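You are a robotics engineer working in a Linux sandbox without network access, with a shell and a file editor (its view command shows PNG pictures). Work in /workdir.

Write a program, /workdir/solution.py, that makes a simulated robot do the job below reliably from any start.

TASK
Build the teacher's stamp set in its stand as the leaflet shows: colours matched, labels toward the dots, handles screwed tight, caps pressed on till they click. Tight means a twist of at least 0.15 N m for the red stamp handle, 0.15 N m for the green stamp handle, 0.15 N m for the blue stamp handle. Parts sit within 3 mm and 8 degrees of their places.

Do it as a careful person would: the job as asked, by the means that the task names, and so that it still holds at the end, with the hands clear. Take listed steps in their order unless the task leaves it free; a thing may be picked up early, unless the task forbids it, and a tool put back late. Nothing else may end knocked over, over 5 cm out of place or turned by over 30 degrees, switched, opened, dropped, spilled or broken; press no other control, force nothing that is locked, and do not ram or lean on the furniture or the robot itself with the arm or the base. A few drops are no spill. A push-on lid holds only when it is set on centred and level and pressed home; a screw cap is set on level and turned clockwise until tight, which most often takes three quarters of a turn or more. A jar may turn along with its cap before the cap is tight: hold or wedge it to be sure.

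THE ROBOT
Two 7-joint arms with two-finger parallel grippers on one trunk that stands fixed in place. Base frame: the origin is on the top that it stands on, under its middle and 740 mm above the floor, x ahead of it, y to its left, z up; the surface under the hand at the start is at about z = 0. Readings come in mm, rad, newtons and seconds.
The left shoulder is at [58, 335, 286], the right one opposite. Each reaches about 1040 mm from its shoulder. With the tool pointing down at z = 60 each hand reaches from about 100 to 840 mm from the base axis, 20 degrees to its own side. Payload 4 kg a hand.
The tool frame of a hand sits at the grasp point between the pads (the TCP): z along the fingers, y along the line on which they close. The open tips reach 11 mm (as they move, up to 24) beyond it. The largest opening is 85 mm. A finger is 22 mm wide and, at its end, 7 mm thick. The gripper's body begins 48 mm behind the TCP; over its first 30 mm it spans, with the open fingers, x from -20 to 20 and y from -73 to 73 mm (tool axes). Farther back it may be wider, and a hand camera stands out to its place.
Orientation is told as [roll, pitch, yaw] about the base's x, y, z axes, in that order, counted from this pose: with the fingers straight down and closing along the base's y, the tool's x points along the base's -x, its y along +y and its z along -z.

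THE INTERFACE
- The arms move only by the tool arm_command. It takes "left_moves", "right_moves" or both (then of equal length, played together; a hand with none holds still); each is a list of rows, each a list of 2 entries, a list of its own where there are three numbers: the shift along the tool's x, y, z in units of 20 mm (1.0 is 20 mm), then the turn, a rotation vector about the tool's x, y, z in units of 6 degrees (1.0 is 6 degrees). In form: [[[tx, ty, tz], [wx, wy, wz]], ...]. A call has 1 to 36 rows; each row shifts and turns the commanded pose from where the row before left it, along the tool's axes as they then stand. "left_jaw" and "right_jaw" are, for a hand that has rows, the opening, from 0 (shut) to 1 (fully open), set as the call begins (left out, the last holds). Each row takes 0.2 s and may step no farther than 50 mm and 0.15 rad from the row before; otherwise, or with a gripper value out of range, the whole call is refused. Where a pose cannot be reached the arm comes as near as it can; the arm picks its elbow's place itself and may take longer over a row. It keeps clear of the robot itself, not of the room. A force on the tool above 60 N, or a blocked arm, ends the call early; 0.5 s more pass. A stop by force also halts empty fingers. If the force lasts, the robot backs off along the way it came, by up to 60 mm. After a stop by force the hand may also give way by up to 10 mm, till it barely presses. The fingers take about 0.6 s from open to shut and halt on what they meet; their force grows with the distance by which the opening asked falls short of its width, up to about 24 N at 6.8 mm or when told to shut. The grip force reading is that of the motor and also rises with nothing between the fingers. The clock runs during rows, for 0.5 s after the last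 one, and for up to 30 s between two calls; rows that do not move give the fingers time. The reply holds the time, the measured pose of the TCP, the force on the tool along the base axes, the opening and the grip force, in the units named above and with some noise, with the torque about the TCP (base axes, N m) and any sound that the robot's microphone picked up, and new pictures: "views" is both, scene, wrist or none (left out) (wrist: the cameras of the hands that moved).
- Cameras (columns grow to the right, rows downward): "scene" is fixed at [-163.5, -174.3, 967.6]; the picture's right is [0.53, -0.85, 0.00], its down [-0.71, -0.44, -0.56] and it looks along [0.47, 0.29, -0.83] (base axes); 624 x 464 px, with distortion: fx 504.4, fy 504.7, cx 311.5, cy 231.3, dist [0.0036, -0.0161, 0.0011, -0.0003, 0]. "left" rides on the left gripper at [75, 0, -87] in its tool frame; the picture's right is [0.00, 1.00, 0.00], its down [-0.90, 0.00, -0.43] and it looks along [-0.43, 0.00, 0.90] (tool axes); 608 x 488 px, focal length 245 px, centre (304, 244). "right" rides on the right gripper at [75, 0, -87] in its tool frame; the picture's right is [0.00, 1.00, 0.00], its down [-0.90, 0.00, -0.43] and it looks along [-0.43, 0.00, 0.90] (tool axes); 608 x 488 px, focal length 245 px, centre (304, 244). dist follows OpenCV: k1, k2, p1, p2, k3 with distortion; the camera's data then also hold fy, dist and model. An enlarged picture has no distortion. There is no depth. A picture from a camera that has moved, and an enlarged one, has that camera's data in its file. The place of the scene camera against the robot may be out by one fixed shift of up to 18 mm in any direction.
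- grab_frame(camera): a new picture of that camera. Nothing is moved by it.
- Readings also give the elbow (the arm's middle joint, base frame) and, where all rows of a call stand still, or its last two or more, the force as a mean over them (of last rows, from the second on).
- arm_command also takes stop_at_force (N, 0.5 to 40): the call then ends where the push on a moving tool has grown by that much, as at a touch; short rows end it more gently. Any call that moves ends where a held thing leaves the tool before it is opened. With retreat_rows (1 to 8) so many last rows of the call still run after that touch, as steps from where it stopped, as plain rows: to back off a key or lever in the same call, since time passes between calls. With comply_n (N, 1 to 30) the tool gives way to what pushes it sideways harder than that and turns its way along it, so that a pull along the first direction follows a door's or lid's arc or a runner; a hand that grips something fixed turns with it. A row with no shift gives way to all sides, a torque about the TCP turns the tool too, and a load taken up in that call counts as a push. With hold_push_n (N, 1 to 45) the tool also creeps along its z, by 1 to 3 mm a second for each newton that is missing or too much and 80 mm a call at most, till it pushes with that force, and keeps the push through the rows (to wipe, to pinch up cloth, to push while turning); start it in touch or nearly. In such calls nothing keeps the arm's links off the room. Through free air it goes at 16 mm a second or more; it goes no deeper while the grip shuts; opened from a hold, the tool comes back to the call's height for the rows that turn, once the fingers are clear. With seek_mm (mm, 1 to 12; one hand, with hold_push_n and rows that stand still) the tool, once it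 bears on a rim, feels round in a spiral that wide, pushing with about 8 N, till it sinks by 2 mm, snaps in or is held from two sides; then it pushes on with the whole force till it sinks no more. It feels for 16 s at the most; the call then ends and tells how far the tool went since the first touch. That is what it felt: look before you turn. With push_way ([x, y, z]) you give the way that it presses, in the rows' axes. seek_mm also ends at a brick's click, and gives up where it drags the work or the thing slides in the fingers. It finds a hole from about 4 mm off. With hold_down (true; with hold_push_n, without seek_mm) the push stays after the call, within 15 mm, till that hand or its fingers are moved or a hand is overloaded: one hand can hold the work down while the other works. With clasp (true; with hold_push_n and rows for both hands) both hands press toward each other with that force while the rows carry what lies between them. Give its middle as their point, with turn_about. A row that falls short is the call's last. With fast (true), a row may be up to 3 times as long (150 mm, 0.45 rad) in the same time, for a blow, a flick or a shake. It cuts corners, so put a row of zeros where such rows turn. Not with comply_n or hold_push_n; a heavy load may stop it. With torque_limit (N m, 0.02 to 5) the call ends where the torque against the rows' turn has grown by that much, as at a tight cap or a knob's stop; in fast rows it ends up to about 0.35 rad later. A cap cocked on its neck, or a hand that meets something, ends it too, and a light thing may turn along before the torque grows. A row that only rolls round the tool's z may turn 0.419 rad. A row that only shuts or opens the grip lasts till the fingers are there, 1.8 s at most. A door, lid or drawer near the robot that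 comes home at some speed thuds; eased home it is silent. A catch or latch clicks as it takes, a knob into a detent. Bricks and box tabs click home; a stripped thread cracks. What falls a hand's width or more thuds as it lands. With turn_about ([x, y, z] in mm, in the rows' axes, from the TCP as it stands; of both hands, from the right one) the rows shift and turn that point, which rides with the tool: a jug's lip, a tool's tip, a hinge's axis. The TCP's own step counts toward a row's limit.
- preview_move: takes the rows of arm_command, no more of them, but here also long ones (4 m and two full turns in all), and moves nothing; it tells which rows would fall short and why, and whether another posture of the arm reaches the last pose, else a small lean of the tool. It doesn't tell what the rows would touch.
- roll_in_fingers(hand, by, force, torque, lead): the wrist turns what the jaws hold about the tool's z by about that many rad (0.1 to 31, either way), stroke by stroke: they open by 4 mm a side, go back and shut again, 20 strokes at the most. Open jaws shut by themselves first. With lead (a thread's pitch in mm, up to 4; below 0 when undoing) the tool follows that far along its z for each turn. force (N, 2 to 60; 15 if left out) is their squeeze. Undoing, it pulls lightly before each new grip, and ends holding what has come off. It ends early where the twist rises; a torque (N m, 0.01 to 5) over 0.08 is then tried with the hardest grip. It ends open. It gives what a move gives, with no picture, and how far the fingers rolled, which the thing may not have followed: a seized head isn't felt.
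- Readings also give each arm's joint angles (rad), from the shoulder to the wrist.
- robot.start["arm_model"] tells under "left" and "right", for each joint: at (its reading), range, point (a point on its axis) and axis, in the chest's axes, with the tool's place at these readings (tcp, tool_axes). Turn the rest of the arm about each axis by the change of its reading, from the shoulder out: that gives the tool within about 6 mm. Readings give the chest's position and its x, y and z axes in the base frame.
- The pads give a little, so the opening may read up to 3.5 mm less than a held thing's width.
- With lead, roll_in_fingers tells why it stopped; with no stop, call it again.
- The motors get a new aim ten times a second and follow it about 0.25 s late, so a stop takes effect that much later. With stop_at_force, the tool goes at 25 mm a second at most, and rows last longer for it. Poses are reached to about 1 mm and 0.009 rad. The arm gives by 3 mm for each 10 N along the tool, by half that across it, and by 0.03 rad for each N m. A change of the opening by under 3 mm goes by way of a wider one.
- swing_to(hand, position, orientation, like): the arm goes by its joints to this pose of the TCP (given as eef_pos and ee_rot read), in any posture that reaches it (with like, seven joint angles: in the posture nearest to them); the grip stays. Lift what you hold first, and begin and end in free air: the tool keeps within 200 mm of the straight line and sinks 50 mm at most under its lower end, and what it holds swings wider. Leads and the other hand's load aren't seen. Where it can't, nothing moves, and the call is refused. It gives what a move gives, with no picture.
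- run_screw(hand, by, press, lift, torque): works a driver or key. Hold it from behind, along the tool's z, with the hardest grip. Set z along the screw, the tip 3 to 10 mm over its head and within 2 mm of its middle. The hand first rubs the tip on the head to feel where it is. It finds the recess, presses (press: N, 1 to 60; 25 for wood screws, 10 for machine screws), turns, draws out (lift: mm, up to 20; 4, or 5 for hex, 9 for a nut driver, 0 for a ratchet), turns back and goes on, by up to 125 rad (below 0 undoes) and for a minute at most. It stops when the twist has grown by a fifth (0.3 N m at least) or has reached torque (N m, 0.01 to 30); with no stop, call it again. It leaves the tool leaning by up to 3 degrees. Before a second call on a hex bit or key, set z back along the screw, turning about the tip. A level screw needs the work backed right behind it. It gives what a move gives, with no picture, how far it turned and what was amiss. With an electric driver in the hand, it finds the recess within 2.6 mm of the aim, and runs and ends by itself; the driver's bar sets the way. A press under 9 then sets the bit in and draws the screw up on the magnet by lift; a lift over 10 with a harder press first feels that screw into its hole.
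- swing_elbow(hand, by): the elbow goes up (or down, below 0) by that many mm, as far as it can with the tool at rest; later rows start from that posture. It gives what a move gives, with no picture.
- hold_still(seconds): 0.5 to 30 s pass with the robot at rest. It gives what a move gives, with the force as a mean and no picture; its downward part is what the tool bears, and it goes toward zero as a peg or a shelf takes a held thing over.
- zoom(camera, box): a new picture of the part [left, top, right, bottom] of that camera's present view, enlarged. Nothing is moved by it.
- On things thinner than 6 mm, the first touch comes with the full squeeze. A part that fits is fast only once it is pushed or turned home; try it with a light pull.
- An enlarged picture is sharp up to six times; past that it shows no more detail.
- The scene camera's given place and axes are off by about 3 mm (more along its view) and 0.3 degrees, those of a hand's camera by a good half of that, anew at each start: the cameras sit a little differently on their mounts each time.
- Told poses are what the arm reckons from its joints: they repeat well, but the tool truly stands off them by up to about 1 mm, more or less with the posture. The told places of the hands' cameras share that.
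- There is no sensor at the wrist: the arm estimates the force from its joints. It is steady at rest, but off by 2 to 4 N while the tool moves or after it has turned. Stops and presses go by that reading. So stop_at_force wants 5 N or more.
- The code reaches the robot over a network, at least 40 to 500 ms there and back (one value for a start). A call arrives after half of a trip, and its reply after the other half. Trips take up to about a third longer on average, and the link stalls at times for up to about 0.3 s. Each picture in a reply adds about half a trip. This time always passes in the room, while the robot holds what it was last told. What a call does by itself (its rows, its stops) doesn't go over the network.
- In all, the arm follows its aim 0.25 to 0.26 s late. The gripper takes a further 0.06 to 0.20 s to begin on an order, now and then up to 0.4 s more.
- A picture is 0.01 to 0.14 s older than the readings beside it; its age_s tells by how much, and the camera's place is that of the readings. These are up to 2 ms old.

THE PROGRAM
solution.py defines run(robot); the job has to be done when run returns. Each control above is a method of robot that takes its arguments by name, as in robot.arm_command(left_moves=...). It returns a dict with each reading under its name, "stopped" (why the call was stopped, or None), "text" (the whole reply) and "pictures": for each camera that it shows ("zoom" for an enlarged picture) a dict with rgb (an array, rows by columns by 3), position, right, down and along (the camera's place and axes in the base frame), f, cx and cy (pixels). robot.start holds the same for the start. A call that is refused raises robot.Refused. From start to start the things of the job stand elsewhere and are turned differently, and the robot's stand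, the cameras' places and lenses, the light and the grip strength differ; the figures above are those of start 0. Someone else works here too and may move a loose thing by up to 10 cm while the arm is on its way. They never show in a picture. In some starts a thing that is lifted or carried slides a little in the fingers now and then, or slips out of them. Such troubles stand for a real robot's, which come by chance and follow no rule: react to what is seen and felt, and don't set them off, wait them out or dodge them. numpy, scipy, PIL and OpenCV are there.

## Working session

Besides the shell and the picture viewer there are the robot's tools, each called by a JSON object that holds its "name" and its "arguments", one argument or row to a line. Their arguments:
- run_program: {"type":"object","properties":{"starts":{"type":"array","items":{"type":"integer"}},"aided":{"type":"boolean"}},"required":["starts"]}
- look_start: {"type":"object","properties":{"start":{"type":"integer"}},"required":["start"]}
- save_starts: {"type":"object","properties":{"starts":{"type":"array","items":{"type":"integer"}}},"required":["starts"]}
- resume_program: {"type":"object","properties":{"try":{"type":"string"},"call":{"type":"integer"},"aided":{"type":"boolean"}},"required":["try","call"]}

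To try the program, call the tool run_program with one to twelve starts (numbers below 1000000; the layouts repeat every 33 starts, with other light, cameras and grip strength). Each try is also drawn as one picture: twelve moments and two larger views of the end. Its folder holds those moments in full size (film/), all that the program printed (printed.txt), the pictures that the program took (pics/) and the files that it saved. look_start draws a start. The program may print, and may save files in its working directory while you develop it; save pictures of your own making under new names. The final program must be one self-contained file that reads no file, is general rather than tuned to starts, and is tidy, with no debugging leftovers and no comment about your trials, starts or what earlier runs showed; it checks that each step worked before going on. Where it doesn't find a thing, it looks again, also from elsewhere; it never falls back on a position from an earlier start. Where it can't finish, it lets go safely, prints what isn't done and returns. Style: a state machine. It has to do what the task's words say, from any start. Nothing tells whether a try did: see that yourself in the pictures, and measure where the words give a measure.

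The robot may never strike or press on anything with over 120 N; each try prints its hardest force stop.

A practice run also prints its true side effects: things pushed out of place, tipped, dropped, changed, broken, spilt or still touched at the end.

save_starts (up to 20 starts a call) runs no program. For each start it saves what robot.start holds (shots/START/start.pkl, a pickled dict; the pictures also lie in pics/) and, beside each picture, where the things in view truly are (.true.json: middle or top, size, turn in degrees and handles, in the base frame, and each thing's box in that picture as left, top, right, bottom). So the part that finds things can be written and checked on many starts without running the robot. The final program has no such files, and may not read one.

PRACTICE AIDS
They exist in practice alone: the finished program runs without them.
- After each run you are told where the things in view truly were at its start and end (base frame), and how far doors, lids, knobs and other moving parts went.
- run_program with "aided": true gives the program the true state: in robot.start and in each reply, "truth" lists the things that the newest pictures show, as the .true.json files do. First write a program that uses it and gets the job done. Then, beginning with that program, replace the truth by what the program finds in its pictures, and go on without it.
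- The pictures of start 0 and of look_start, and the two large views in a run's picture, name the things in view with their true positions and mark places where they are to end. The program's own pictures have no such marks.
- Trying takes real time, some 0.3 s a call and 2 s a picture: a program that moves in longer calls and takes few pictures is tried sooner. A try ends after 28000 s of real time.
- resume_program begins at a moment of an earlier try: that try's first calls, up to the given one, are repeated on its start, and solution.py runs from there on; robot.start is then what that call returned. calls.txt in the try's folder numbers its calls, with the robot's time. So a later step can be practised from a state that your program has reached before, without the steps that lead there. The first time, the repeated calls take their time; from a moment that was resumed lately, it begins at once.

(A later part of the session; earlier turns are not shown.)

```bash
cd /workdir && cat src/10_base.py src/15_hand.py src/20_arm.py
```

```text
"""Builds the teacher's stamp set in its stand: dies, mounts, handles, caps, ink pad.

Lengths are in mm and angles in rad. A pose is a 4 x 4 matrix in the base frame, unless its name says otherwise.
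"""
import contextlib
import heapq
import itertools
from collections import Counter
from dataclasses import dataclass, field
from functools import cached_property

import cv2
import numpy as np
from scipy import ndimage
from scipy.spatial import cKDTree
from scipy.spatial.transform import Rotation

UP = np.array([0.0, 0.0, 1.0])
TOOL_DOWN = np.diag([-1.0, 1.0, -1.0])


# ---------------------------------------------------------------------------------------------------- geometry

def turn(vector):
    """Rotation matrix of a rotation vector."""
    return Rotation.from_rotvec(vector).as_matrix()


def turn_vector(matrix):
    return Rotation.from_matrix(matrix).as_rotvec()


def yawed(angle):
    return turn([0.0, 0.0, angle])


def pose(position=(0.0, 0.0, 0.0), rotation=None):
    out = np.eye(4)
    out[:3, 3] = position
    if rotation is not None:
        out[:3, :3] = rotation
    return out


def inverse(T):
    return pose(-T[:3, :3].T @ T[:3, 3], T[:3, :3].T)


def apply(T, points):
    return np.asarray(points, float) @ T[:3, :3].T + T[:3, 3]


def shifted(T, by):
    return pose(T[:3, 3] + by, T[:3, :3])


def backed(T, by):
    return T @ pose([0.0, 0.0, -by])


def unit(vector):
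    return vector / max(np.linalg.norm(vector), 1e-9)


def wrapped(angle):
    return (angle + np.pi) % (2 * np.pi) - np.pi


def swing(start, end):
    """The shortest rotation vector that takes one direction to another."""
    axis = np.cross(start, end)
    if np.linalg.norm(axis) < 1e-6:
        axis = np.cross(start, [0.6, 0.8, 0.1])
    return unit(axis) * np.arccos(np.clip(np.dot(start, end), -1.0, 1.0))


def tilt_of(T):
    return np.arccos(np.clip(T[2, 2], -1.0, 1.0))


def yaw_of(T):
    """The turn about the vertical that is left when the tilt is taken out."""
    level = turn(swing(T[:3, 2], UP)) @ T[:3, :3]
    return np.arctan2(level[1, 0], level[0, 0])


def gap(A, B):
    """Distance and angle between two poses."""
    return np.linalg.norm(A[:3, 3] - B[:3, 3]), np.linalg.norm(turn_vector(A[:3, :3].T @ B[:3, :3]))


def between(A, B, share):
    spin = turn_vector(A[:3, :3].T @ B[:3, :3])
    return pose(A[:3, 3] + share * (B[:3, 3] - A[:3, 3]), A[:3, :3] @ turn(share * spin))


def lattice(low, high, pitch):
    return np.array(list(itertools.product(*[np.linspace(a, b, 1 + int(np.ceil((b - a) / pitch)))
                                             for a, b in zip(low, high)])))


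# ------------------------------------------------------------------------------------------ the shape of a hand

FULL_OPENING = 85.0


def tip_reach(opening):
    """How far the finger tips stand beyond the TCP."""
    return np.sqrt(57.5 ** 2 - (opening / 2 - 5.5) ** 2) - 33.0


def corners(low, high):
    return np.array(list(itertools.product(*zip(low, high))), float)


def finger_boxes(opening):
    """Pads, their supports and knuckles, and the palm, as opposite corners in the tool frame."""
    inner, tip = opening / 2, tip_reach(opening)
    left = [((-11, inner, tip - 38), (11, inner + 7.5, tip)),
            ((-8, inner, tip - 44), (8, inner + 14, tip - 6)),
            ((-16, inner, tip - 60), (16, inner + 32, tip - 40)),
            ((-19, 10, -95), (19, max(inner, 25.0) + 22, tip - 56))]
    right = [((low[0], -high[1], low[2]), (high[0], -low[1], high[2])) for low, high in left]
    return left + right + [((-20, -42, -95), (20, 42, -46))]


BODY_BOXES = [((-15, -70, -97), (15, 70, -76)), ((-36, -36, -150), (36, 36, -95)), ((30, -14, -120), (100, 14, -81)),
              ((-56, -16, -123), (-30, 16, -87)), ((30, -48, -172), (73, 48, -133))]
LINK_RADIUS = 47.0

# -------------------------------------------------------------------------------------------------------- arms

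STILL_ROW = [[0.0, 0.0, 0.0], [0.0, 0.0, 0.0]]
MAX_ROWS = 36


def row_between(A, B):
    step = inverse(A) @ B
    return [(step[:3, 3] / 20.0).tolist(), (np.degrees(turn_vector(step[:3, :3])) / 6.0).tolist()]


def subdivided(start, path, step=45.0, angle=0.14):
    """The poses of a path, with more put in so that no step is too long for a row."""
    out = []
    for goal in path:
        distance, spin = gap(start, goal)
        count = int(max(1, np.ceil(distance / step), np.ceil(spin / angle)))
        out += [between(start, goal, (k + 1) / count) for k in range(count)]
        start = goal
    return out


class Chain:
    """The joints of an arm. The robot turns them as little as it can, so the elbow's way can be foreseen."""

    def __init__(self, model, chest):
        self.readings = np.array(model["at"])
        self.points, self.axes = apply(chest, model["point"]), model["axis"] @ chest[:3, :3].T
        self.tool = chest @ pose(model["tcp"], np.array(model["tool_axes"]).T)

    def at(self, joints):
        """The tool's pose, and a point and the axis of each joint."""
        T, points, axes = np.eye(4), [], []
        for point, axis, rotation in zip(self.points, self.axes, turn(self.axes * (joints - self.readings)[:, None])):
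            points.append(apply(T, point))
            axes.append(T[:3, :3] @ axis)
            T = T @ pose(point - rotation @ point, rotation)
        return T @ self.tool, np.array(points), np.array(axes)

    def elbows(self, joints, path):
        for goal in path:
            for _ in range(3):
                T, points, axes = self.at(joints)
                slopes = np.vstack([np.cross(axes, T[:3, 3] - points).T / 1000.0, axes.T])
                miss = np.append((goal[:3, 3] - T[:3, 3]) / 1000.0, turn_vector(goal[:3, :3] @ T[:3, :3].T))
                joints = joints + np.linalg.lstsq(slopes, miss, rcond=0.01)[0]
            yield points[3]


class Arm:
    """One arm with its gripper and camera: readings, moves in absolute poses, and a rough model of its reach."""

    def __init__(self, robot, side):
        self.robot, self.side = robot, side
        start = robot.start
        self.chain = Chain(start["arm_model"][side], pose(start["chest position"], np.array(start["chest axes"]).T))
        points, axes, tool = self.chain.points, self.chain.axes, self.chain.tool
        self.shoulder = np.array([points[0][0], points[0][1], points[1][2]])
        self.upper_length = np.linalg.norm(points[3] - points[1])
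        self.fore_length = np.linalg.norm(points[5] - points[3])
        self.hand_length = np.linalg.norm(tool[:3, 3] - points[5])
        self.turn_sign, self.roll_sign = np.sign(axes[0, 2]), -np.sign(axes[6] @ tool[:3, 2])
        self.inward = -np.sign(self.shoulder[1])
        self.heard = []
        self.read(start)
        self.aim = self.pose
        self.camera = Camera(start["pictures"][side], self.pose)

    def read(self, reply):
        side = self.side
        self.pose = pose(reply[side + "_eef_pos"],
                         Rotation.from_euler("xyz", reply[side + "_ee_rot"]).as_matrix() @ TOOL_DOWN)
        self.opening = reply[side + "_opening"]
        self.joints, self.elbow = np.array(reply[side + "_joint angles"]), np.array(reply[side + "_elbow"])
        self.stopped = reply["stopped"] or ""
        self.heard += [line for line in reply["text"].splitlines() if line.startswith("heard")]

    @property
    def wound(self):
        """How far the upper arm is twisted from its usual posture."""
        return abs(self.joints[2])

    def heard_click(self):
        return any("snap" in sound or "click" in sound for sound in self.heard)

    def move(self, path=(), opening=None, still=0, step=45.0, **options):
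        """Follows poses by straight lines. True if the tool got there and the call was not stopped."""
        poses = subdivided(self.aim, path, step) + [None] * still
        while poses:
            batch, poses = poses[:MAX_ROWS], poses[MAX_ROWS:]
            rows = []
            for goal in batch:
                rows.append(STILL_ROW if goal is None else row_between(self.aim, goal))
                self.aim = self.aim if goal is None else goal
            arguments = dict(options, **{self.side + "_moves": rows})
            if opening is not None:
                arguments[self.side + "_jaw"] = float(np.clip(opening / FULL_OPENING, 0.0, 1.0))
            self.read(self.robot.arm_command(**arguments))
            distance, spin = gap(self.aim, self.pose)
            if self.stopped or distance > 1.8 or spin > 0.015:
                self.aim = self.pose
            if self.stopped or distance > 6.0 or spin > 0.04:
                return False
        return True

    def set_fingers(self, opening):
        self.move(opening=opening, still=4)

    def roll(self, by, **options):
        """Turns what the fingers hold, stroke by stroke. Gives the angle that they rolled."""
        reply = self.robot.roll_in_fingers(hand=self.side, by=by, **options)
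        self.read(reply)
        self.aim = self.pose
        return reply["fingers rolled"]

    def raise_elbow(self):
        rise = self.elbow_of(self.pose)[2] - self.elbow[2]
        if rise > 3.0:
            self.read(self.robot.swing_elbow(hand=self.side, by=float(rise + 5.0)))
            self.aim = self.pose

    def unwind(self):
        """Swings the joints back to their usual posture; the tool ends where it was."""
        like = [self.turn_sign * self.heading(self.pose), 0.3, 0.0, 1.5, 0.0, 1.4, self.roll_sign * self.split(self.pose)[1]]
        angles = Rotation.from_matrix(self.pose[:3, :3] @ TOOL_DOWN).as_euler("xyz")
        with contextlib.suppress(self.robot.Refused):
            self.read(self.robot.swing_to(hand=self.side, position=self.pose[:3, 3].tolist(), orientation=angles.tolist(),
                                          like=[float(angle) for angle in like]))
        self.aim = self.pose

    def in_reach(self, path):
        """Asks the robot whether it can follow the poses from where it stands."""
        poses = [self.aim] + path[::-1][::1 + len(path) // MAX_ROWS][::-1]
        rows = [row_between(A, B) for A, B in zip(poses, poses[1:])]
        try:
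            return "fall short" not in self.robot.preview_move(**{self.side + "_moves": rows})["text"]
        except self.robot.Refused:
            return False

    def wrist_of(self, T):
        return T[:3, 3] - self.hand_length * T[:3, 2]

    def heading(self, T):
        wrist = self.wrist_of(T) - self.shoulder
        return np.arctan2(wrist[1], wrist[0])

    def split(self, T):
        """A tool orientation as lean and twist; at twist 0 the camera stands away from the shoulder."""
        lean = swing(-UP, T[:3, 2])
        level = turn(-lean) @ T[:3, :3]
        return lean, wrapped(np.arctan2(level[1, 0], level[0, 0]) - self.heading(T))

    def joined(self, position, lean, twist):
        T = pose(position, turn(lean) @ TOOL_DOWN)
        return pose(position, turn(lean) @ yawed(self.heading(T) + np.pi + twist) @ TOOL_DOWN)

    def elbow_of(self, T):
        line = self.wrist_of(T) - self.shoulder
        span = np.linalg.norm(line)
        along = (span ** 2 + self.upper_length ** 2 - self.fore_length ** 2) / (2 * span)
        line = line / span
        return (self.shoulder + along * line
                + np.sqrt(max(self.upper_length ** 2 - along ** 2, 0.0)) * unit(UP - line[2] * line))

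    def strain(self, T):
        """0 for an easy pose, growing toward the joints' ends; infinite beyond them."""
        wrist = self.wrist_of(T)
        span = np.linalg.norm(wrist - self.shoulder)
        longest = self.upper_length + self.fore_length
        bend = np.arccos(np.clip(np.dot(unit(wrist - self.elbow_of(T)), T[:3, 2]), -1.0, 1.0))
        twist = abs(self.split(T)[1])
        if not 0.345 * longest < span < 0.985 * longest or bend > 1.95 or twist > 2.65:
            return np.inf
        return (max(0.0, 0.43 - span / longest) * 12 + max(0.0, span / longest - 0.92) * 15
                + max(0.0, bend - 1.6) * 2 + max(0.0, twist - 1.8))

    def station(self, bearing, radius, height, twist):
        """A pose with the fingers down, at a bearing from the shoulder that counts from ahead toward the other arm."""
        way = np.array([np.cos(bearing), self.inward * np.sin(bearing)])
        return self.joined([*(self.shoulder[:2] + radius * way), height], np.zeros(3), self.inward * twist)

    def present_twist(self):
        """The twist, on the side of the last joint's dead zone where the arm really is."""
        twist = self.split(self.aim)[1]
        if abs(twist) > 2.4 and twist * self.roll_sign * self.joints[6] < -4.0:
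            twist -= 2 * np.pi * np.sign(twist)
        return twist

    def sweep(self, start, goal, bow):
        """Poses on a bowed way to a goal that keep the wrist off the shoulder and out of the last joint's dead zone."""
        lean_a, twist_a = self.split(start)[0], self.present_twist()
        lean_b, twist_b = self.split(goal)
        a, b = start[:3, 3], goal[:3, 3]
        spin = abs(twist_b - twist_a + wrapped(self.heading(goal) - self.heading(start)))
        count = int(np.ceil(max((np.linalg.norm(b - a) + 2 * np.linalg.norm(bow)) / 40.0,
                                np.hypot(spin, np.linalg.norm(lean_b - lean_a)) / 0.13, 1.0)))
        nearest = min([300.0] + [np.linalg.norm((self.wrist_of(T) - self.shoulder)[:2]) for T in (start, goal)])
        poses = []
        for step in np.linspace(0.0, 1.0, count + 1)[1:-1]:
            share = (1 - np.cos(np.pi * step)) / 2 if np.any(bow) else step
            position = a + share * (b - a) + np.sin(np.pi * step) * bow
            lean = lean_a + share * (lean_b - lean_a)
            out = (position + self.hand_length * turn(lean) @ UP - self.shoulder) * [1.0, 1.0, 0.0]
            position = position + unit(out) * max(0.0, nearest - np.linalg.norm(out))
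            poses.append(self.joined(position, lean, twist_a + share * (twist_b - twist_a)))
        return poses + [goal]

    def look(self, at=None, reach=0.0):
        """A picture: the whole one, or one enlarged to show so many mm around a point."""
        if at is None:
            return View(self.robot.grab_frame(camera=self.side)["pictures"][self.side], self.camera, self.opening)
        camera = self.camera
        local = apply(inverse(self.pose @ camera.mount), at)
        half = camera.size / 2 * np.clip(2 * camera.f * reach / local[2] / camera.size[1], 1 / 5.9, 0.99)
        middle = np.clip(camera.size / 2 + camera.f * local[:2] / local[2], half, camera.size - half)
        box = [int(round(value)) for value in (*(middle - half), *(middle + half))]
        return View(self.robot.zoom(camera=self.side, box=box)["pictures"]["zoom"], camera, self.opening)
```

```bash
cd /workdir && cat src/30_view.py src/40_stereo.py src/45_edges.py src/50_stand.py
```

```text
# ---------------------------------------------------------------------------------------------------- pictures

TABLE_TINT = np.array([0.95, 1.0, 0.87])
HUES = {"red": (-14, 11), "green": (100, 155), "blue": (208, 246), "purple": (254, 300), "wood": (13, 31)}


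def camera_pose(picture):
    axes = np.stack([picture["right"], picture["down"], picture["along"]], axis=1)
    return pose(picture["position"], Rotation.from_matrix(axes).as_matrix())


def table_colour(rgb):
    """The colour of the table top: the greenest broad surface in the part of a picture above the fingers."""
    small = cv2.resize(rgb[:int(0.57 * len(rgb))].astype(np.float32), None, fx=0.25, fy=0.25,
                       interpolation=cv2.INTER_AREA).reshape(-1, 3) + 2.0
    small = small[small.mean(axis=1) > 0.5 * np.median(small.mean(axis=1))]
    greenness = np.log(small) @ [-0.6, 1.0, -0.4]
    low, high = np.percentile(greenness, [80, 92])
    return np.median(small[(greenness >= low) & (greenness <= high)], axis=0)


class Camera:
    """What is known about a hand's camera: its place on the tool, the error of that place, its white balance."""

    def __init__(self, picture, tool):
        self.mount = inverse(tool) @ camera_pose(picture)
        self.fix = np.eye(4)
        self.f, self.size = picture["f"], np.array(picture["rgb"].shape[1::-1])
        self.tables = [table_colour(picture["rgb"])]

    def balance(self):
        return (TABLE_TINT / np.median(self.tables, axis=0)).astype(np.float32)


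class View:
    """One picture of a hand's camera, whole or enlarged."""

    def __init__(self, picture, camera, opening):
        self.camera, self.opening = camera, opening
        self.rgb, self.told = picture["rgb"], camera_pose(picture)
        self.f, self.centre = picture["f"], np.array([picture["cx"], picture["cy"]]) - 0.5
        self.size = np.array(self.rgb.shape[1::-1])

    @property
    def pose(self):
        return self.told @ self.camera.fix

    @property
    def tool(self):
        return self.told @ inverse(self.camera.mount)

    def pixels(self, local):
        return self.centre + self.f * local[..., :2] / np.maximum(local[..., 2:], 1.0)

    def project(self, points):
        return self.pixels(apply(inverse(self.pose), points))

    def rays(self, pixels):
        flat = (np.asarray(pixels, float) - self.centre) / self.f
        return np.concatenate([flat, np.ones_like(flat[..., :1])], axis=-1) @ self.pose[:3, :3].T

    def on_level(self, pixels, height):
        """Where the pixels' rays meet a level plane."""
        rays, eye = self.rays(pixels), self.pose[:3, 3]
        return eye + rays * ((height - eye[2]) / np.minimum(rays[..., 2], -0.05))[..., None]

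    def level_homography(self, height):
        """Takes (x, y, 1) on a level plane to pixels."""
        T = inverse(self.pose)
        lens = np.array([[self.f, 0, self.centre[0]], [0, self.f, self.centre[1]], [0, 0, 1]])
        return lens @ np.column_stack([T[:3, 0], T[:3, 1], height * T[:3, 2] + T[:3, 3]])

    def lookup(self, image, pixels, outside):
        column, row = np.moveaxis(np.round(pixels).astype(int), -1, 0)
        inside = (column >= 0) & (column < self.size[0]) & (row >= 0) & (row < self.size[1])
        return np.where(inside, image[row * inside, column * inside], outside)

    def drawn(self, solids, grow=0):
        """A mask of convex solids, each given by points in the base frame."""
        mask = np.zeros(self.rgb.shape[:2], np.uint8)
        for points in solids:
            outline = cv2.convexHull(np.clip(self.project(points), -9000, 9000).astype(np.int32))
            cv2.fillConvexPoly(mask, outline, 1)
            if grow:
                cv2.polylines(mask, [outline], True, 1, 2 * int(grow) + 1)
        return mask > 0

    @cached_property
    def fingers(self):
        boxes = [corners(np.subtract(low, 1.5), np.add(high, 1.5)) for low, high in finger_boxes(self.opening)]
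        return self.drawn([apply(self.tool, box) for box in boxes], 2)

    @cached_property
    def colours(self):
        """The picture with the table as a known tint at brightness 1."""
        return (cv2.GaussianBlur(self.rgb.astype(np.float32), (0, 0), 0.7) + 2.0) * self.camera.balance()

    @cached_property
    def masks(self):
        hue, strength, value = np.moveaxis(cv2.cvtColor(self.colours, cv2.COLOR_RGB2HSV), -1, 0)
        hue = (hue + 30) % 360 - 30
        lit = value * strength > 0.07
        masks = {}
        for name, (low, high) in HUES.items():
            masks["faint " + name] = (hue > low) & (hue < high) & (strength > 0.2) & lit
            masks[name] = masks["faint " + name] & (strength > 0.3)
        smooth = np.log(cv2.GaussianBlur(self.colours, (0, 0), 1.5) / TABLE_TINT.astype(np.float32))
        masks["table"] = ((np.abs(smooth[..., 0] - smooth[..., 1]) < 0.035) & (np.abs(smooth[..., 2] - smooth[..., 1]) < 0.055)
                          & (value > 0.3))
        masks["dark"] = (value < 0.2) | ((value < 0.65) & (smooth[..., 2] - smooth[..., 1] > 0.09)) | masks["purple"]
        masks["faint dark"] = masks["dark"]
        return masks


# ------------------------------------------------------------------------------------------------ heights by stereo

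def fine_detail(view):
    """The picture's fine structure, free of exposure."""
    level = np.log(cv2.GaussianBlur(view.rgb.astype(np.float32), (0, 0), 0.8) + 12.0)
    return level - cv2.GaussianBlur(level, (0, 0), 3.0)


def edge_points(views, top):
    """Sweeps level planes through pictures taken side by side. Gives the first picture's edges as pixels and points."""
    first, others = views[0], views[1:]
    eye = first.pose[2, 3]
    base = max(np.linalg.norm(view.pose[:3, 3] - first.pose[:3, 3]) for view in others)
    nearness = np.arange(1.0 / (eye + 25.0) - 12.0 / (first.f * base), 1.0 / (eye - top), 0.8 / (first.f * base))
    details = [fine_detail(view) for view in views]
    slope = np.hypot(cv2.Sobel(details[0], cv2.CV_32F, 1, 0), cv2.Sobel(details[0], cv2.CV_32F, 0, 1)).max(axis=2)
    rows, columns = np.nonzero((slope > max(0.16, 3.0 * np.median(slope))) & ~first.fingers)
    size = tuple(first.size)
    costs = np.zeros((len(nearness), len(rows)), np.float32)
    for view, detail in zip(others, details[1:]):
        detail = np.where(view.fingers[..., None], np.float32(0.0), detail)
        for k, height in enumerate(eye - 1.0 / nearness):
            warp = view.level_homography(height) @ np.linalg.inv(first.level_homography(height))
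            moved = cv2.warpPerspective(detail, warp, size, flags=cv2.INTER_LINEAR | cv2.WARP_INVERSE_MAP)
            miss = cv2.transform(cv2.absdiff(moved, details[0]), np.ones((1, 3)))
            costs[k] += cv2.blur(miss, (7, 7))[rows, columns]
    index = np.arange(len(rows))
    best = np.clip(costs.argmin(axis=0), 1, len(nearness) - 2)
    before, least, after = (costs[best + k, index] for k in (-1, 0, 1))
    for k in range(-4, 5):
        costs[np.clip(best + k, 0, len(nearness) - 1), index] = np.inf
    energy = len(others) * cv2.blur(np.abs(details[0]).sum(axis=2), (7, 7))[rows, columns]
    sure = (least < 0.7 * costs.min(axis=0)) & (least < 0.6 * energy) & (least <= np.minimum(before, after))
    between_planes = best + 0.5 * (before - after) / np.maximum(np.maximum(before, after) - least, 1e-6)
    pixels = np.column_stack([columns, rows])[sure]
    heights = eye - 1.0 / np.interp(between_planes[sure], np.arange(len(nearness)), nearness)
    points = first.on_level(pixels, heights)
    reach = 12.0 * eye / first.f
    company = cKDTree(points).query_ball_point(points, reach / 2, return_length=True)
    return pixels[company >= 8], points[company >= 8]


# ------------------------------------------------------------------------------------------ fitting shapes to edges

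def solve(residuals, spread, scale, rounds=8, start=None):
    """Robust least squares. Each unknown is expected within its spread of 0, each residual within the scale.

    Neighbouring residuals share their errors, so all together weigh no more than a few dozen.
    """
    spread = np.asarray(spread, float)
    x = np.zeros(len(spread)) if start is None else start / spread
    for _ in range(rounds):
        miss = residuals(x * spread) / scale
        slopes = np.column_stack([(residuals((x + 1e-3 * unit_step) * spread) / scale - miss) / 1e-3
                                  for unit_step in np.eye(len(x))])
        weighted = slopes.T / (1.0 + (miss / 2.0) ** 2) * min(1.0, 60.0 / max(len(miss), 1))
        step = np.linalg.solve(weighted @ slopes + np.eye(len(x)), weighted @ miss + x)
        x = x - step
        if np.abs(slopes @ step).max(initial=0.0) < 0.05:
            break
    return x * spread


def nudged(T, x, middle=np.zeros(3), axes=np.eye(3)):
    """A pose shifted along some axes, and turned about them at a point of its own frame."""
    rotation = turn(axes @ x[3:6]) @ T[:3, :3]
    return pose(apply(T, middle) + axes @ x[:3] - rotation @ middle, rotation)


def normals(steps):
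    """Unit vectors at right angles to steps in a picture."""
    return steps @ [[0.0, -1.0], [1.0, 0.0]] / np.maximum(np.linalg.norm(steps, axis=1, keepdims=True), 1e-9)


def summit(curves, near):
    """Where each curve peaks next to an index, between its samples, and how high; the height is 0 where it doesn't."""
    index = np.arange(len(curves))
    peak = near - 1 + curves[index[:, None], near[:, None] + [-1, 0, 1]].argmax(axis=1)
    before, top, after = (curves[index, peak + k] for k in (-1, 0, 1))
    exact = peak + 0.5 * (after - before) / np.maximum(2 * top - before - after, 1e-6)
    return exact, np.where((top >= before) & (top >= after), top, 0.0)


class Crossings:
    """Short lines of pixels across a shape's edges, and where on them the edges were found."""

    def __init__(self, view, T, spots, outs, width, hidden):
        self.view = view
        per_mm = view.f / max(apply(inverse(view.pose) @ T, spots)[:, 2].mean(), 50.0)
        half = int(width * per_mm) + 3
        self.offsets = np.arange(-half, half + 1)
        self.nearness = np.exp(-0.5 * (self.offsets / (1.2 * width * per_mm)) ** 2)
        lines = view.project(apply(T, spots))[:, None] + self.offsets[:, None] * outs[:, None]
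        self.free = ~view.lookup(hidden, lines, True).any(axis=1)
        self.due = ~view.lookup(view.fingers, lines, False).any(axis=1)
        self.colours = cv2.remap(view.colours, lines.astype(np.float32), None, cv2.INTER_CUBIC)
        self.spots, self.lines, self.outs, self.per_mm = spots, lines, outs, per_mm
        self.found = self.pixels = None

    def contrast(self):
        light = ndimage.uniform_filter1d(self.colours.mean(axis=2), 5, axis=1)
        return np.linalg.norm(np.gradient(self.colours, axis=1), axis=2) / np.sqrt(np.abs(light) + 0.1)

    def settle(self, strength, score, least):
        """Takes the peak of a strength nearest to the best score on each line as the edge."""
        score = (score * self.nearness)[:, 3:-3]
        exact, top = summit(strength, 3 + score.argmax(axis=1))
        self.found = self.free & (top > 0.0) & (score.max(axis=1) > least)
        self.pixels = self.lines[:, 0] + exact[:, None] * self.outs
        return self

    def misses(self, T):
        """By how many mm the edges lie outside the shape at a pose."""
        offsets = self.pixels - self.view.project(apply(T, self.spots))
        return (offsets * self.outs).sum(axis=1)[self.found] / self.per_mm


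def fit_edges(seek, T, middle, spread, widths, axes=np.eye(3), camera=None):
    """Fits a pose, and a camera's error if one is given, to edges sought ever more narrowly.

    All edges may seem a little swollen or shrunk. Gives the pose and the share of the edges in view that it meets.
    """
    x, spread = np.zeros(7), list(spread) + [0.1]
    if camera:
        spread += [2.0] * 3 + [0.004] * 3
        x = np.concatenate([x, camera.fix[:3, 3], turn_vector(camera.fix[:3, :3])])

    def residuals(x):
        if camera:
            camera.fix = nudged(np.eye(4), x[7:])
        now = nudged(T, x, middle, axes)
        return np.concatenate([each.misses(now) for each in crossings]) - x[6]

    for width in widths:
        crossings = seek(nudged(T, x, middle, axes), width)
        x = solve(residuals, spread, 0.2 * width, start=x)
        misses = residuals(x)
    met = (np.abs(misses) < 0.6 * widths[-1]) & np.concatenate([each.due[each.found] for each in crossings])
    sought = sum(max((each.free & each.due).sum(), min(0.3 * len(each.free), 60)) for each in crossings)
    return nudged(T, x, middle, axes), met.sum() / sought


# --------------------------------------------------------------------------------------------- finding the stand

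STAND_HALF, STAND_TOP, POCKET_FLOOR = np.array([80.0, 85.0]), 30.0, 22.0
POCKETS = {"red": ((-42.0, 52.0), (22.5, 15.5)), "green": ((42.0, 52.0), (22.5, 15.5)),
           "blue": ((-42.0, -32.0), (22.5, 15.5)), "purple": ((42.0, -40.0), (24.5, 24.5))}
DOTS = {"red": (-42.0, 18.0), "green": (42.0, 18.0), "blue": (-42.0, -66.0)}
DOT_RADIUS = 8.0
DOT_TO_WOOD = {"red": (-0.6, 0.7, 0.3), "green": (0.85, -0.5, -0.2), "blue": (0.65, 0.0, -0.75)}
WOOD_TO_TABLE = (-1.5, 0.7, 0.83)  # blind to shadows on the table


def stand_edges():
    """Spots on the stand's edges, as rows: x, y, the way out (2), the change of colour on that way (3), is it outer."""
    rows = []

    def rectangle(middle, half, change, outer):
        for axis, side in itertools.product((0, 1), (-1.0, 1.0)):
            out = side * np.eye(2)[axis]
            for along in np.linspace(-1, 1, int(half[1 - axis] / 2)) * (half[1 - axis] - 4.0):
                rows.append([*(middle + out * half[axis] + along * np.eye(2)[1 - axis]), *out, *change, outer])

    rectangle(np.zeros(2), STAND_HALF, WOOD_TO_TABLE, 1)
    for middle, half in POCKETS.values():
        rectangle(np.array(middle), half, (0.75, 0.55, 0.35), 0)
    for colour, middle in DOTS.items():
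        for angle in np.linspace(0, 2 * np.pi, 20, endpoint=False):
            out = np.array([np.cos(angle), np.sin(angle)])
            rows.append([*(middle + DOT_RADIUS * out), *out, *DOT_TO_WOOD[colour], 0])
    return np.array(rows)


STAND_EDGES = stand_edges()


def cross_stand(view, stand, width, hidden):
    """Seeks the edges of the stand's top in a picture, but not those above outer sides that face the camera."""
    eye = apply(inverse(stand), view.pose[:3, 3])
    edges = STAND_EDGES[STAND_EDGES[:, 7] * ((eye[:2] - STAND_EDGES[:, :2]) * STAND_EDGES[:, 2:4]).sum(axis=1) <= 0.0]
    spots = np.column_stack([edges[:, :2], np.full(len(edges), STAND_TOP)])
    sideways = np.column_stack([edges[:, 3], -edges[:, 2], np.zeros(len(edges))])
    along = view.project(apply(stand, spots + sideways)) - view.project(apply(stand, spots))
    crossings = Crossings(view, stand, spots, normals(along), width, hidden)
    shades = (crossings.colours * edges[:, None, 4:7]).sum(axis=2)
    rise = np.gradient(shades, axis=1) / np.maximum(crossings.colours.mean(axis=(1, 2)), 0.02)[:, None]
    return crossings.settle(rise, rise, 0.04)


def fit_stand(views, stand, covers, widths, give=0.01, camera=None):
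    """Fits the stand, whose height may give; covers tells which solids hide it in a picture."""
    hidden = [view.fingers | view.drawn(covers(view, stand), 2) for view in views]
    return fit_edges(lambda T, width: [cross_stand(view, T, width, mask) for view, mask in zip(views, hidden)],
                     stand, np.zeros(3), [30.0, 30.0, give, 1e-5, 1e-5, 0.3], widths, camera=camera)


def guess_stands(views, middle, reach):
    """Matches the stand's wood and dots against the pictures as seen from above. Gives its four likeliest turns."""
    cell, half = 3.0, 48
    steps = np.arange(-int(reach / cell) - half, int(reach / cell) + half + 1) * cell
    ground = np.stack(np.broadcast_arrays(middle[0] + steps, middle[1] + steps[:, None], STAND_TOP), axis=-1)
    layers, seen = np.zeros(ground.shape[:2] + (4,), np.float32), np.full(ground.shape[:2], 1e-3)
    for view in views:
        pixels = view.project(ground)
        free = ~view.lookup(view.fingers, pixels, True)
        dots = np.stack([view.lookup(view.masks[colour], pixels, False) for colour in DOTS], axis=-1)
        wood = np.where(dots.any(axis=-1), 0.0, 2.0 * view.lookup(view.masks["wood"], pixels, False) - 1.0)
        layers += free[..., None] * np.dstack([wood, dots])
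        seen += free
    layers /= seen[..., None].astype(np.float32)
    offsets = np.stack(np.meshgrid(*[np.arange(-half, half + 1) * cell] * 2), axis=-1)
    matches = []
    for yaw in np.arange(72) * np.pi / 36:
        local = offsets @ yawed(yaw)[:2, :2]
        beyond = (np.abs(local) - STAND_HALF).max(axis=-1)
        pattern = [np.where(beyond < 0, 1.0, np.where(beyond < 20, -1.0, 0.0))]
        for dot in DOTS.values():
            apart = np.linalg.norm(local - dot, axis=-1)
            pattern.append(np.where(apart < DOT_RADIUS, 20.0, np.where(apart < 14.0, -5.0, 0.0)))
        match = cv2.matchTemplate(layers, np.dstack(pattern).astype(np.float32), cv2.TM_CCORR)
        _, score, _, (column, row) = cv2.minMaxLoc(match)
        matches.append((score, pose([*ground[row + half, column + half, :2], 0.0], yawed(yaw))))
    best = int(np.argmax([score for score, _ in matches]))
    return [matches[(best + quarter * 18) % 72][1] for quarter in range(4)]
```

```bash
cd /workdir && cat src/55_parts.py
```

```text
# --------------------------------------------------------------------------------------------- finding the parts

def rings(*profile):
    """Points of a round solid, from pairs of height and radius."""
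    angles = np.linspace(0, 2 * np.pi, 32, endpoint=False)
    return np.array([(radius * np.cos(a), radius * np.sin(a), z) for z, radius in profile for a in angles])


def block(half_x, half_y, bottom, top, bevel=0.0):
    insets = bevel * (1.0 - np.eye(3)) if bevel else np.zeros((1, 3))
    return np.vstack([corners((-half_x, -half_y, bottom) + inset, (half_x, half_y, top) - inset) for inset in insets])


@dataclass(eq=False)
class Kind:
    """A kind of part. Its frame lies in the middle of its foot, with z up and x along its longer side."""
    name: str
    solids: list    # convex pieces
    painted: list   # those that show its colour
    round: bool
    area: float     # of its colour, seen from above
    waist: float    # height at which it is gripped
    bite: float     # how far the finger tips reach below the waist
    seat: float     # height of its foot when it is in its place
    rest: float     # the same before it is screwed or pressed home
    entry: float    # the same where it first meets what it goes into or onto
    turns: int      # in how many turns it fits its place

    @cached_property
    def points(self):
        return np.vstack(self.solids)

    @cached_property
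    def middle(self):
        return np.vstack(self.painted).mean(axis=0)

    @cached_property
    def girth(self):
        """The height of the middle of its widest stretch."""
        radii = np.linalg.norm(self.points[:, :2], axis=1)
        return self.points[radii > radii.max() - 0.1, 2].mean()

    def width(self, azimuth):
        return np.ptp(self.points @ yawed(azimuth)[:, 1])

    def held_at(self, azimuth, pitch, shy=0.0, aside=0.0):
        """The tool's pose in the part's frame, for fingers that come from some side; they may stop short or aside."""
        waist = self.waist if abs(pitch) < 1.6 else 2.0 * self.girth - self.waist
        frame = pose(waist * UP, yawed(azimuth) @ turn([0.0, pitch, 0.0]) @ TOOL_DOWN)
        return frame @ pose([aside, 0.0, self.bite - shy - tip_reach(self.width(azimuth))])


HANDLE_SOLIDS = [rings((0, 10.9), (14, 7.9)), rings((14, 7.9), (22, 7.9)),
                 rings((22, 7.9), (30, 14.3), (44, 14.3), (46, 13.2)), rings((46, 8), (50.8, 8), (52, 7.2))]
RUBBER, STUD = block(21.3, 14.3, 0, 3), rings((17, 3), (41, 3))
DIE = Kind("die", [block(22, 15, 0, 17), STUD], [block(21.8, 14.8, 3, 17, 0.5)], False, 1400, 13, 3, 22, 22, 30, 2)
MOUNT = Kind("mount", [block(26, 19, 0, 19)], [block(25.9, 18.9, 0, 19, 0.5)], False, 2100, 12, 6, 34, 34, 63, 1)
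HANDLE = Kind("handle", HANDLE_SOLIDS, HANDLE_SOLIDS, True, 900, 37, 9, 53, 56, 63, 16)
CAP = Kind("cap", [rings((0, 13), (12, 13))], [rings((0, 12.8), (11.4, 12.8), (12, 12.2))], True, 280, 7, 4, 99, 100, 105, 16)
PAD = Kind("ink pad", [block(24, 24, 0, 22)], [rings((22, 16.9))], False, 900, 15, 4, 22, 22, 30, 4)
PAD_BOX = block(23.7, 23.7, 0, 22, 1.1)
DISCS = {CAP: rings((12.35, 10.6)), PAD: PAD.painted[0]}
# What tells a part's top from its foot: a mark, the way along z that it faces, and the least contrast of its edges.
MARKS = {DIE: (STUD, 1, 0.04), MOUNT: (block(22.5, 15.5, 0, 0), -1, 0.04), CAP: (DISCS[CAP], 1, 0.1), PAD: (DISCS[PAD], 1, 0.04)}
WAYS = np.array([(np.cos(a), np.sin(a)) for a in np.linspace(0, 2 * np.pi, 32, endpoint=False)])


@dataclass(frozen=True)
class Part:
    colour: str
    kind: Kind

    def __str__(self):
        return self.kind.name if self.kind is PAD else f"{self.colour} {self.kind.name}"

    @property
    def painted(self):
        """The rubber of a die is red too."""
        return [RUBBER] + DIE.painted if self.kind is DIE and self.colour == "red" else self.kind.painted

    def faces(self, eye, sunk):
        """The outlines to trace from a point in the part's frame: solids, a colour, and the side that it is on."""
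        solids, colour = ([PAD_BOX], "dark") if self.kind is PAD else (self.painted, self.colour)
        faces = [([np.maximum(solid, [-np.inf, -np.inf, sunk]) for solid in solids if solid[:, 2].max() > sunk], colour, 1)]
        if self.kind in DISCS and unit(eye - DISCS[self.kind].mean(axis=0))[2] > 0.3:
            faces.append(([DISCS[self.kind]], self.colour, 1 if self.kind is PAD else -1))
        return faces

    def overturned(self, T):
        """The other pose in which the part shows the same outline."""
        heights = (PAD_BOX if self.kind is PAD else np.vstack(self.painted))[:, 2]
        return T @ pose((heights.min() + heights.max()) * UP, turn([np.pi, 0.0, 0.0]))

    def place(self, stand):
        return stand @ pose([*POCKETS[self.colour][0], self.kind.seat])


class Outline:
    """How far a patch of a picture reaches in each way; ways in which it is cut off don't count."""

    def __init__(self, view, patch, cut):
        self.view = view
        contours = cv2.findContours(patch.astype(np.uint8), cv2.RETR_EXTERNAL, cv2.CHAIN_APPROX_SIMPLE)[0]
        border = np.vstack(contours)[:, 0] if contours else np.zeros((1, 2))
        tips = border[(border @ WAYS.T).argmax(axis=0)]
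        self.reach = (tips * WAYS).sum(axis=1) + 0.4
        self.free = ~view.lookup(cut, tips + 2.0 * WAYS, True) & bool(contours)
        self.middle = (border.min(axis=0) + border.max(axis=0)) / 2
        self.back = inverse(view.pose)

    def misses(self, points):
        """By how many mm the patch reaches beyond the points."""
        local = apply(self.back, points)
        beyond = self.reach - (self.view.pixels(local) @ WAYS.T).max(axis=0)
        return beyond[self.free] * local[:, 2].mean() / self.view.f


def patches(mask, least, join):
    """The connected patches of a mask that have at least so many pixels; gaps up to a width are bridged."""
    joined = ndimage.binary_fill_holes(cv2.dilate(mask.astype(np.uint8), np.ones((int(join) + 1,) * 2)))
    count, labels = cv2.connectedComponents(joined.astype(np.uint8))
    labels *= mask
    sizes = np.bincount(labels.ravel(), minlength=count)
    return [labels == label for label in range(1, count) if sizes[label] >= least]


def meeting_point(outlines):
    """The point nearest to the rays through the outlines' middles, and how far the farthest ray passes from it."""
    eyes = [outline.view.pose[:3, 3] for outline in outlines]
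    rays = [unit(outline.view.rays(outline.middle)) for outline in outlines]
    across = [np.eye(3) - np.outer(ray, ray) for ray in rays]
    point = np.linalg.lstsq(sum(across), sum(A @ eye for A, eye in zip(across, eyes)), rcond=None)[0]
    return point, max(np.linalg.norm(A @ (point - eye)) for A, eye in zip(across, eyes))


def matched_patches(views, colour, known):
    """Patches of one colour that show the same low thing in all pictures, each as its point and its outlines.

    Some known solids are left out.
    """
    found = []
    for view in views:
        per_mm = view.f / view.pose[2, 3]
        cut = view.fingers | view.drawn(known, 2 * per_mm)
        found.append([Outline(view, patch, cut) for patch in patches(view.masks[colour] & ~cut, 25 * per_mm ** 2, 3 * per_mm)])
    matches = []
    for first in found[0] if all(found) else []:
        def doubt(other):
            point, miss = meeting_point([first, other])
            return miss + 0.15 * max(0.0, abs(point[2] - 25.0) - 25.0)
        outlines = [first] + [min(others, key=doubt) for others in found[1:]]
        point, miss = meeting_point(outlines)
        if miss < 8.0 and -20.0 < point[2] < 125.0:
            matches.append((point, outlines))
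    return matches


def fit_outlines(pairs, T, middle, spread, scale):
    """Moves a pose till points match outlines. Gives the pose and the misfit."""
    def residuals(x):
        now = nudged(T, x, middle)
        return np.concatenate([outline.misses(apply(now, points)) for outline, points in pairs])

    x = solve(residuals, spread, scale)
    misses = residuals(x)
    return nudged(T, x, middle), np.mean(np.minimum(misses ** 2, 9.0)) ** 0.5 if len(misses) >= 12 else np.inf


def silhouette(view, T, solids):
    """Spots along the outline that convex solids make together in a picture, and the way out at each."""
    flats = [view.project(apply(T, solid)).astype(np.float32) for solid in solids]
    hulls = [cv2.convexHull(flat, returnPoints=False).ravel() for flat in flats]
    spots, outs = [], []
    for solid, flat, hull in zip(solids, flats, hulls):
        loop = np.append(hull, hull[0])
        walked = np.append(0.0, np.linalg.norm(np.diff(solid[loop], axis=0), axis=1).cumsum())
        side, share = np.divmod(np.interp(np.arange(0.5, walked[-1], 1.2), walked, np.arange(len(loop))), 1.0)
        start, end = loop[side.astype(int)], loop[side.astype(int) + 1]
        points, out = solid[start] + share[:, None] * (solid[end] - solid[start]), normals(flat[end] - flat[start])
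        outside = [all(other is flat or cv2.pointPolygonTest(other[rim], tuple(pixel), False) < 0
                       for other, rim in zip(flats, hulls)) for pixel in view.project(apply(T, points)) + 0.5 * out]
        spots.append(points[outside])
        outs.append(out[outside])
    return np.vstack(spots), np.vstack(outs)


def cross_part(view, T, width, hidden, solids, colour, side):
    """Seeks the outline of some solids, with a colour on the inner side (1) or on the outer side (-1)."""
    spots, outs = silhouette(view, T, solids)
    crossings = Crossings(view, T, spots, side * outs, width, hidden)
    change, painted = crossings.contrast(), view.lookup(view.masks[colour], crossings.lines, False)
    return crossings.settle(change, change * (0.1 + np.roll(painted, 3, axis=1)) * (1.3 - np.roll(painted, -3, axis=1)), 0.02)


def trace(views, part, T, spread, widths, held=False, sunk=0.0):
    """Fits a part closely to its edges, free by a spread in the base's axes or, if it is held, in the tool's."""
    def seek(now, width):
        return [cross_part(view, now, width, view.fingers & (part.kind is HANDLE or not held), *face) for view in views
                for face in part.faces(apply(inverse(now), view.pose[:3, 3]), sunk)]

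    return fit_edges(seek, T, part.kind.middle, spread, widths, views[0].tool[:3, :3] if held else np.eye(3))


def mark_shown(view, part, T):
    """How well a picture bears out a part's mark at a pose: from -1 to 1, and 0 where the mark would be hidden."""
    mark, side, least = MARKS[part.kind]
    facing = side * unit(apply(inverse(T), view.pose[:3, 3]) - mark[0, 2] * UP)[2]
    if mark is not STUD and facing < 0.35:
        return 0.0
    hidden = view.fingers | view.drawn([apply(T, part.kind.solids[0])] if facing < 0.0 else [], 2)
    crossings = Crossings(view, T, *silhouette(view, T, [mark]), 0.5, hidden)
    return np.mean(crossings.free * np.sign(crossings.contrast().max(axis=1) - least))


def righted(views, part, T, up):
    """A pose or the overturned one: the one that the part's mark bears out, else the one nearer to an expected way up."""
    def merit(P):
        return np.mean([mark_shown(view, part, P) for view in views]) + 0.08 * P[:3, 2] @ up

    return max((T, part.overturned(T)), key=merit) if part.kind in MARKS else T


def resting_turns(kind):
    """Orientations from which a fit reaches every way in which a part can lie, or the overturned way."""
    def fan(pitch, roll, count, span):
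        return [yawed(span * k / count) @ turn([roll, pitch, 0.0]) for k in range(count)]

    if kind is PAD:
        return fan(0, 0, 3, np.pi / 2) + fan(np.pi / 2, 0, 4, 2 * np.pi)
    if kind is HANDLE:
        return fan(0, 0, 1, 0) + fan(1.4, 0, 6, 2 * np.pi) + fan(np.pi, 0, 1, 0)
    if kind is CAP:
        return fan(0, 0, 1, 0) + fan(0.6, 0, 4, 2 * np.pi) + fan(np.pi / 2, 0, 3, np.pi)
    return fan(0, 0, 4, np.pi) + fan(np.pi / 2, 0, 2, np.pi) + fan(0, np.pi / 2, 3, np.pi)


def dark_body(view, label):
    """The outline of the ink pad's black box around the middle of its label."""
    near = view.drawn([label + rings((-22, 38), (0, 38))])
    return Outline(view, view.masks["dark"] & near, ~near | view.fingers)


def identify(point, outlines, sign, up):
    """The part and pose that explain the outlines of a mask best, and the share of its edges that the pictures show."""
    rough = []
    for part in [Part(sign, kind) for kind in (DIE, MOUNT, HANDLE, CAP)] if sign in DOTS else [Part("purple", PAD)]:
        kind, shape = part.kind, PAD_BOX if sign == "dark" else np.vstack(part.painted)
        pairs, middle = [(outline, shape) for outline in outlines], shape.mean(axis=0)
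        if sign == "purple":
            pairs += [(dark_body(outline.view, point), kind.points) for outline in outlines]
        fits = []
        for rotation in resting_turns(kind):
            T, _ = fit_outlines(pairs, pose(point, rotation) @ pose(-middle), middle, [8] * 3 + [0.2] * 3, 2.0)
            T, misfit = fit_outlines(pairs, T, middle, [5] * 3 + [0.2] * 3, 0.4)
            fits.append((misfit + 0.1 * max(0.0, -3.0 - apply(T, shape)[:, 2].min()), part, T))
        rough += sorted(fits, key=lambda fit: fit[0])[:2]
    views, results = [outline.view for outline in outlines], []
    for misfit, part, start in sorted(rough, key=lambda fit: fit[0])[:5]:
        T, share = trace(views, part, start, [4.0] * 3 + [0.2] * 3, (4.0, 2.5, 1.5, 1.0))
        if (other := righted(views, part, T, up)) is not T:
            T, share = trace(views, part, other, [4.0] * 3 + [0.2] * 3, (2.5, 1.5, 1.0))
        results.append((share - 0.1 * misfit, part, T, share))
        if share > 0.8:
            break
    return max(results, key=lambda result: result[0])[1:]


def settled(views, part, T, share):
    """A fitted pose, made level if the pictures bear that out."""
    if tilt_of(T) > 0.2:
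        return T
    level = nudged(T, np.append(np.zeros(3), swing(T[:3, 2], UP)), part.kind.middle)
    level, level_share = trace(views, part, level, [3.0, 3.0, 3.0, 1e-5, 1e-5, 0.1], (2.5, 1.5, 1.0))
    return level if level_share > share - 0.18 else T


def retrace(view, part, T):
    """Fits a part again where it was seen to lie."""
    rock = 0.05 if tilt_of(T) > 0.01 else 1e-5
    return trace([view], part, T, [3.0, 3.0, 1.0, rock, rock, 0.05], (6.0, 3.0, 1.5, 0.8))


def trace_held(view, part, T):
    """Fits a part between the fingers, where it can slide, swing and cock. Gives the pose and the share of its edges met."""
    flat, cocked = [4.0, 1.0, 4.0, 0.003, 0.06, 0.003], [4.0, 3.0, 4.0, 0.06, 0.06, 0.02]
    results = [trace([view], part, T, flat, (3.0, 1.5, 0.8, 0.6), held=True)]

    def merit(result):
        return result[1] - 0.4 * gap(result[0], T)[1]

    starts = [(0.86, flat, [x, 0.0, z, 0.0, pitch, 0.0])
              for pitch, z, x in itertools.product((0.0, -0.3, 0.3), (0.0, 7.0), (0.0, -7.0, 7.0))]
    for enough, spread, step in starts + [(0.6, cocked, [0.0, 0.0, 0.0, roll, 0.0, 0.0]) for roll in (-0.15, 0.15)]:
        if max(map(merit, results)) < enough:
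            start = nudged(T, np.array(step), part.kind.waist * UP, view.tool[:3, :3])
            results.append(trace([view], part, start, spread, (6.0, 3.0, 1.5, 0.8, 0.6), held=True))
    return max(results, key=merit)


def label_side(view, part, T):
    """Which long side of a mount bears the printed label: -1 or 1 along its y, or 0 if the picture doesn't tell."""
    eye = apply(inverse(T), view.pose[:3, 3])
    side = np.sign(eye[1])
    pixels = view.project(apply(T, lattice((-18.0, 19.0 * side, 5.5), (18.0, 19.0 * side, 13.5), 0.5)))
    if unit(eye - [0.0, 19.0 * side, 9.5])[1] * side < 0.2 or view.lookup(view.fingers, pixels, True).any():
        return 0
    painted = view.lookup(view.masks["faint " + part.colour], pixels, False).mean()
    dark, light = np.percentile(view.lookup(view.colours.mean(axis=2), pixels, 0.0), [4, 80])
    if painted < 0.5 and dark < 0.7 * light:
        return side
    return -side if painted > 0.85 and dark > 0.7 * light else 0
```

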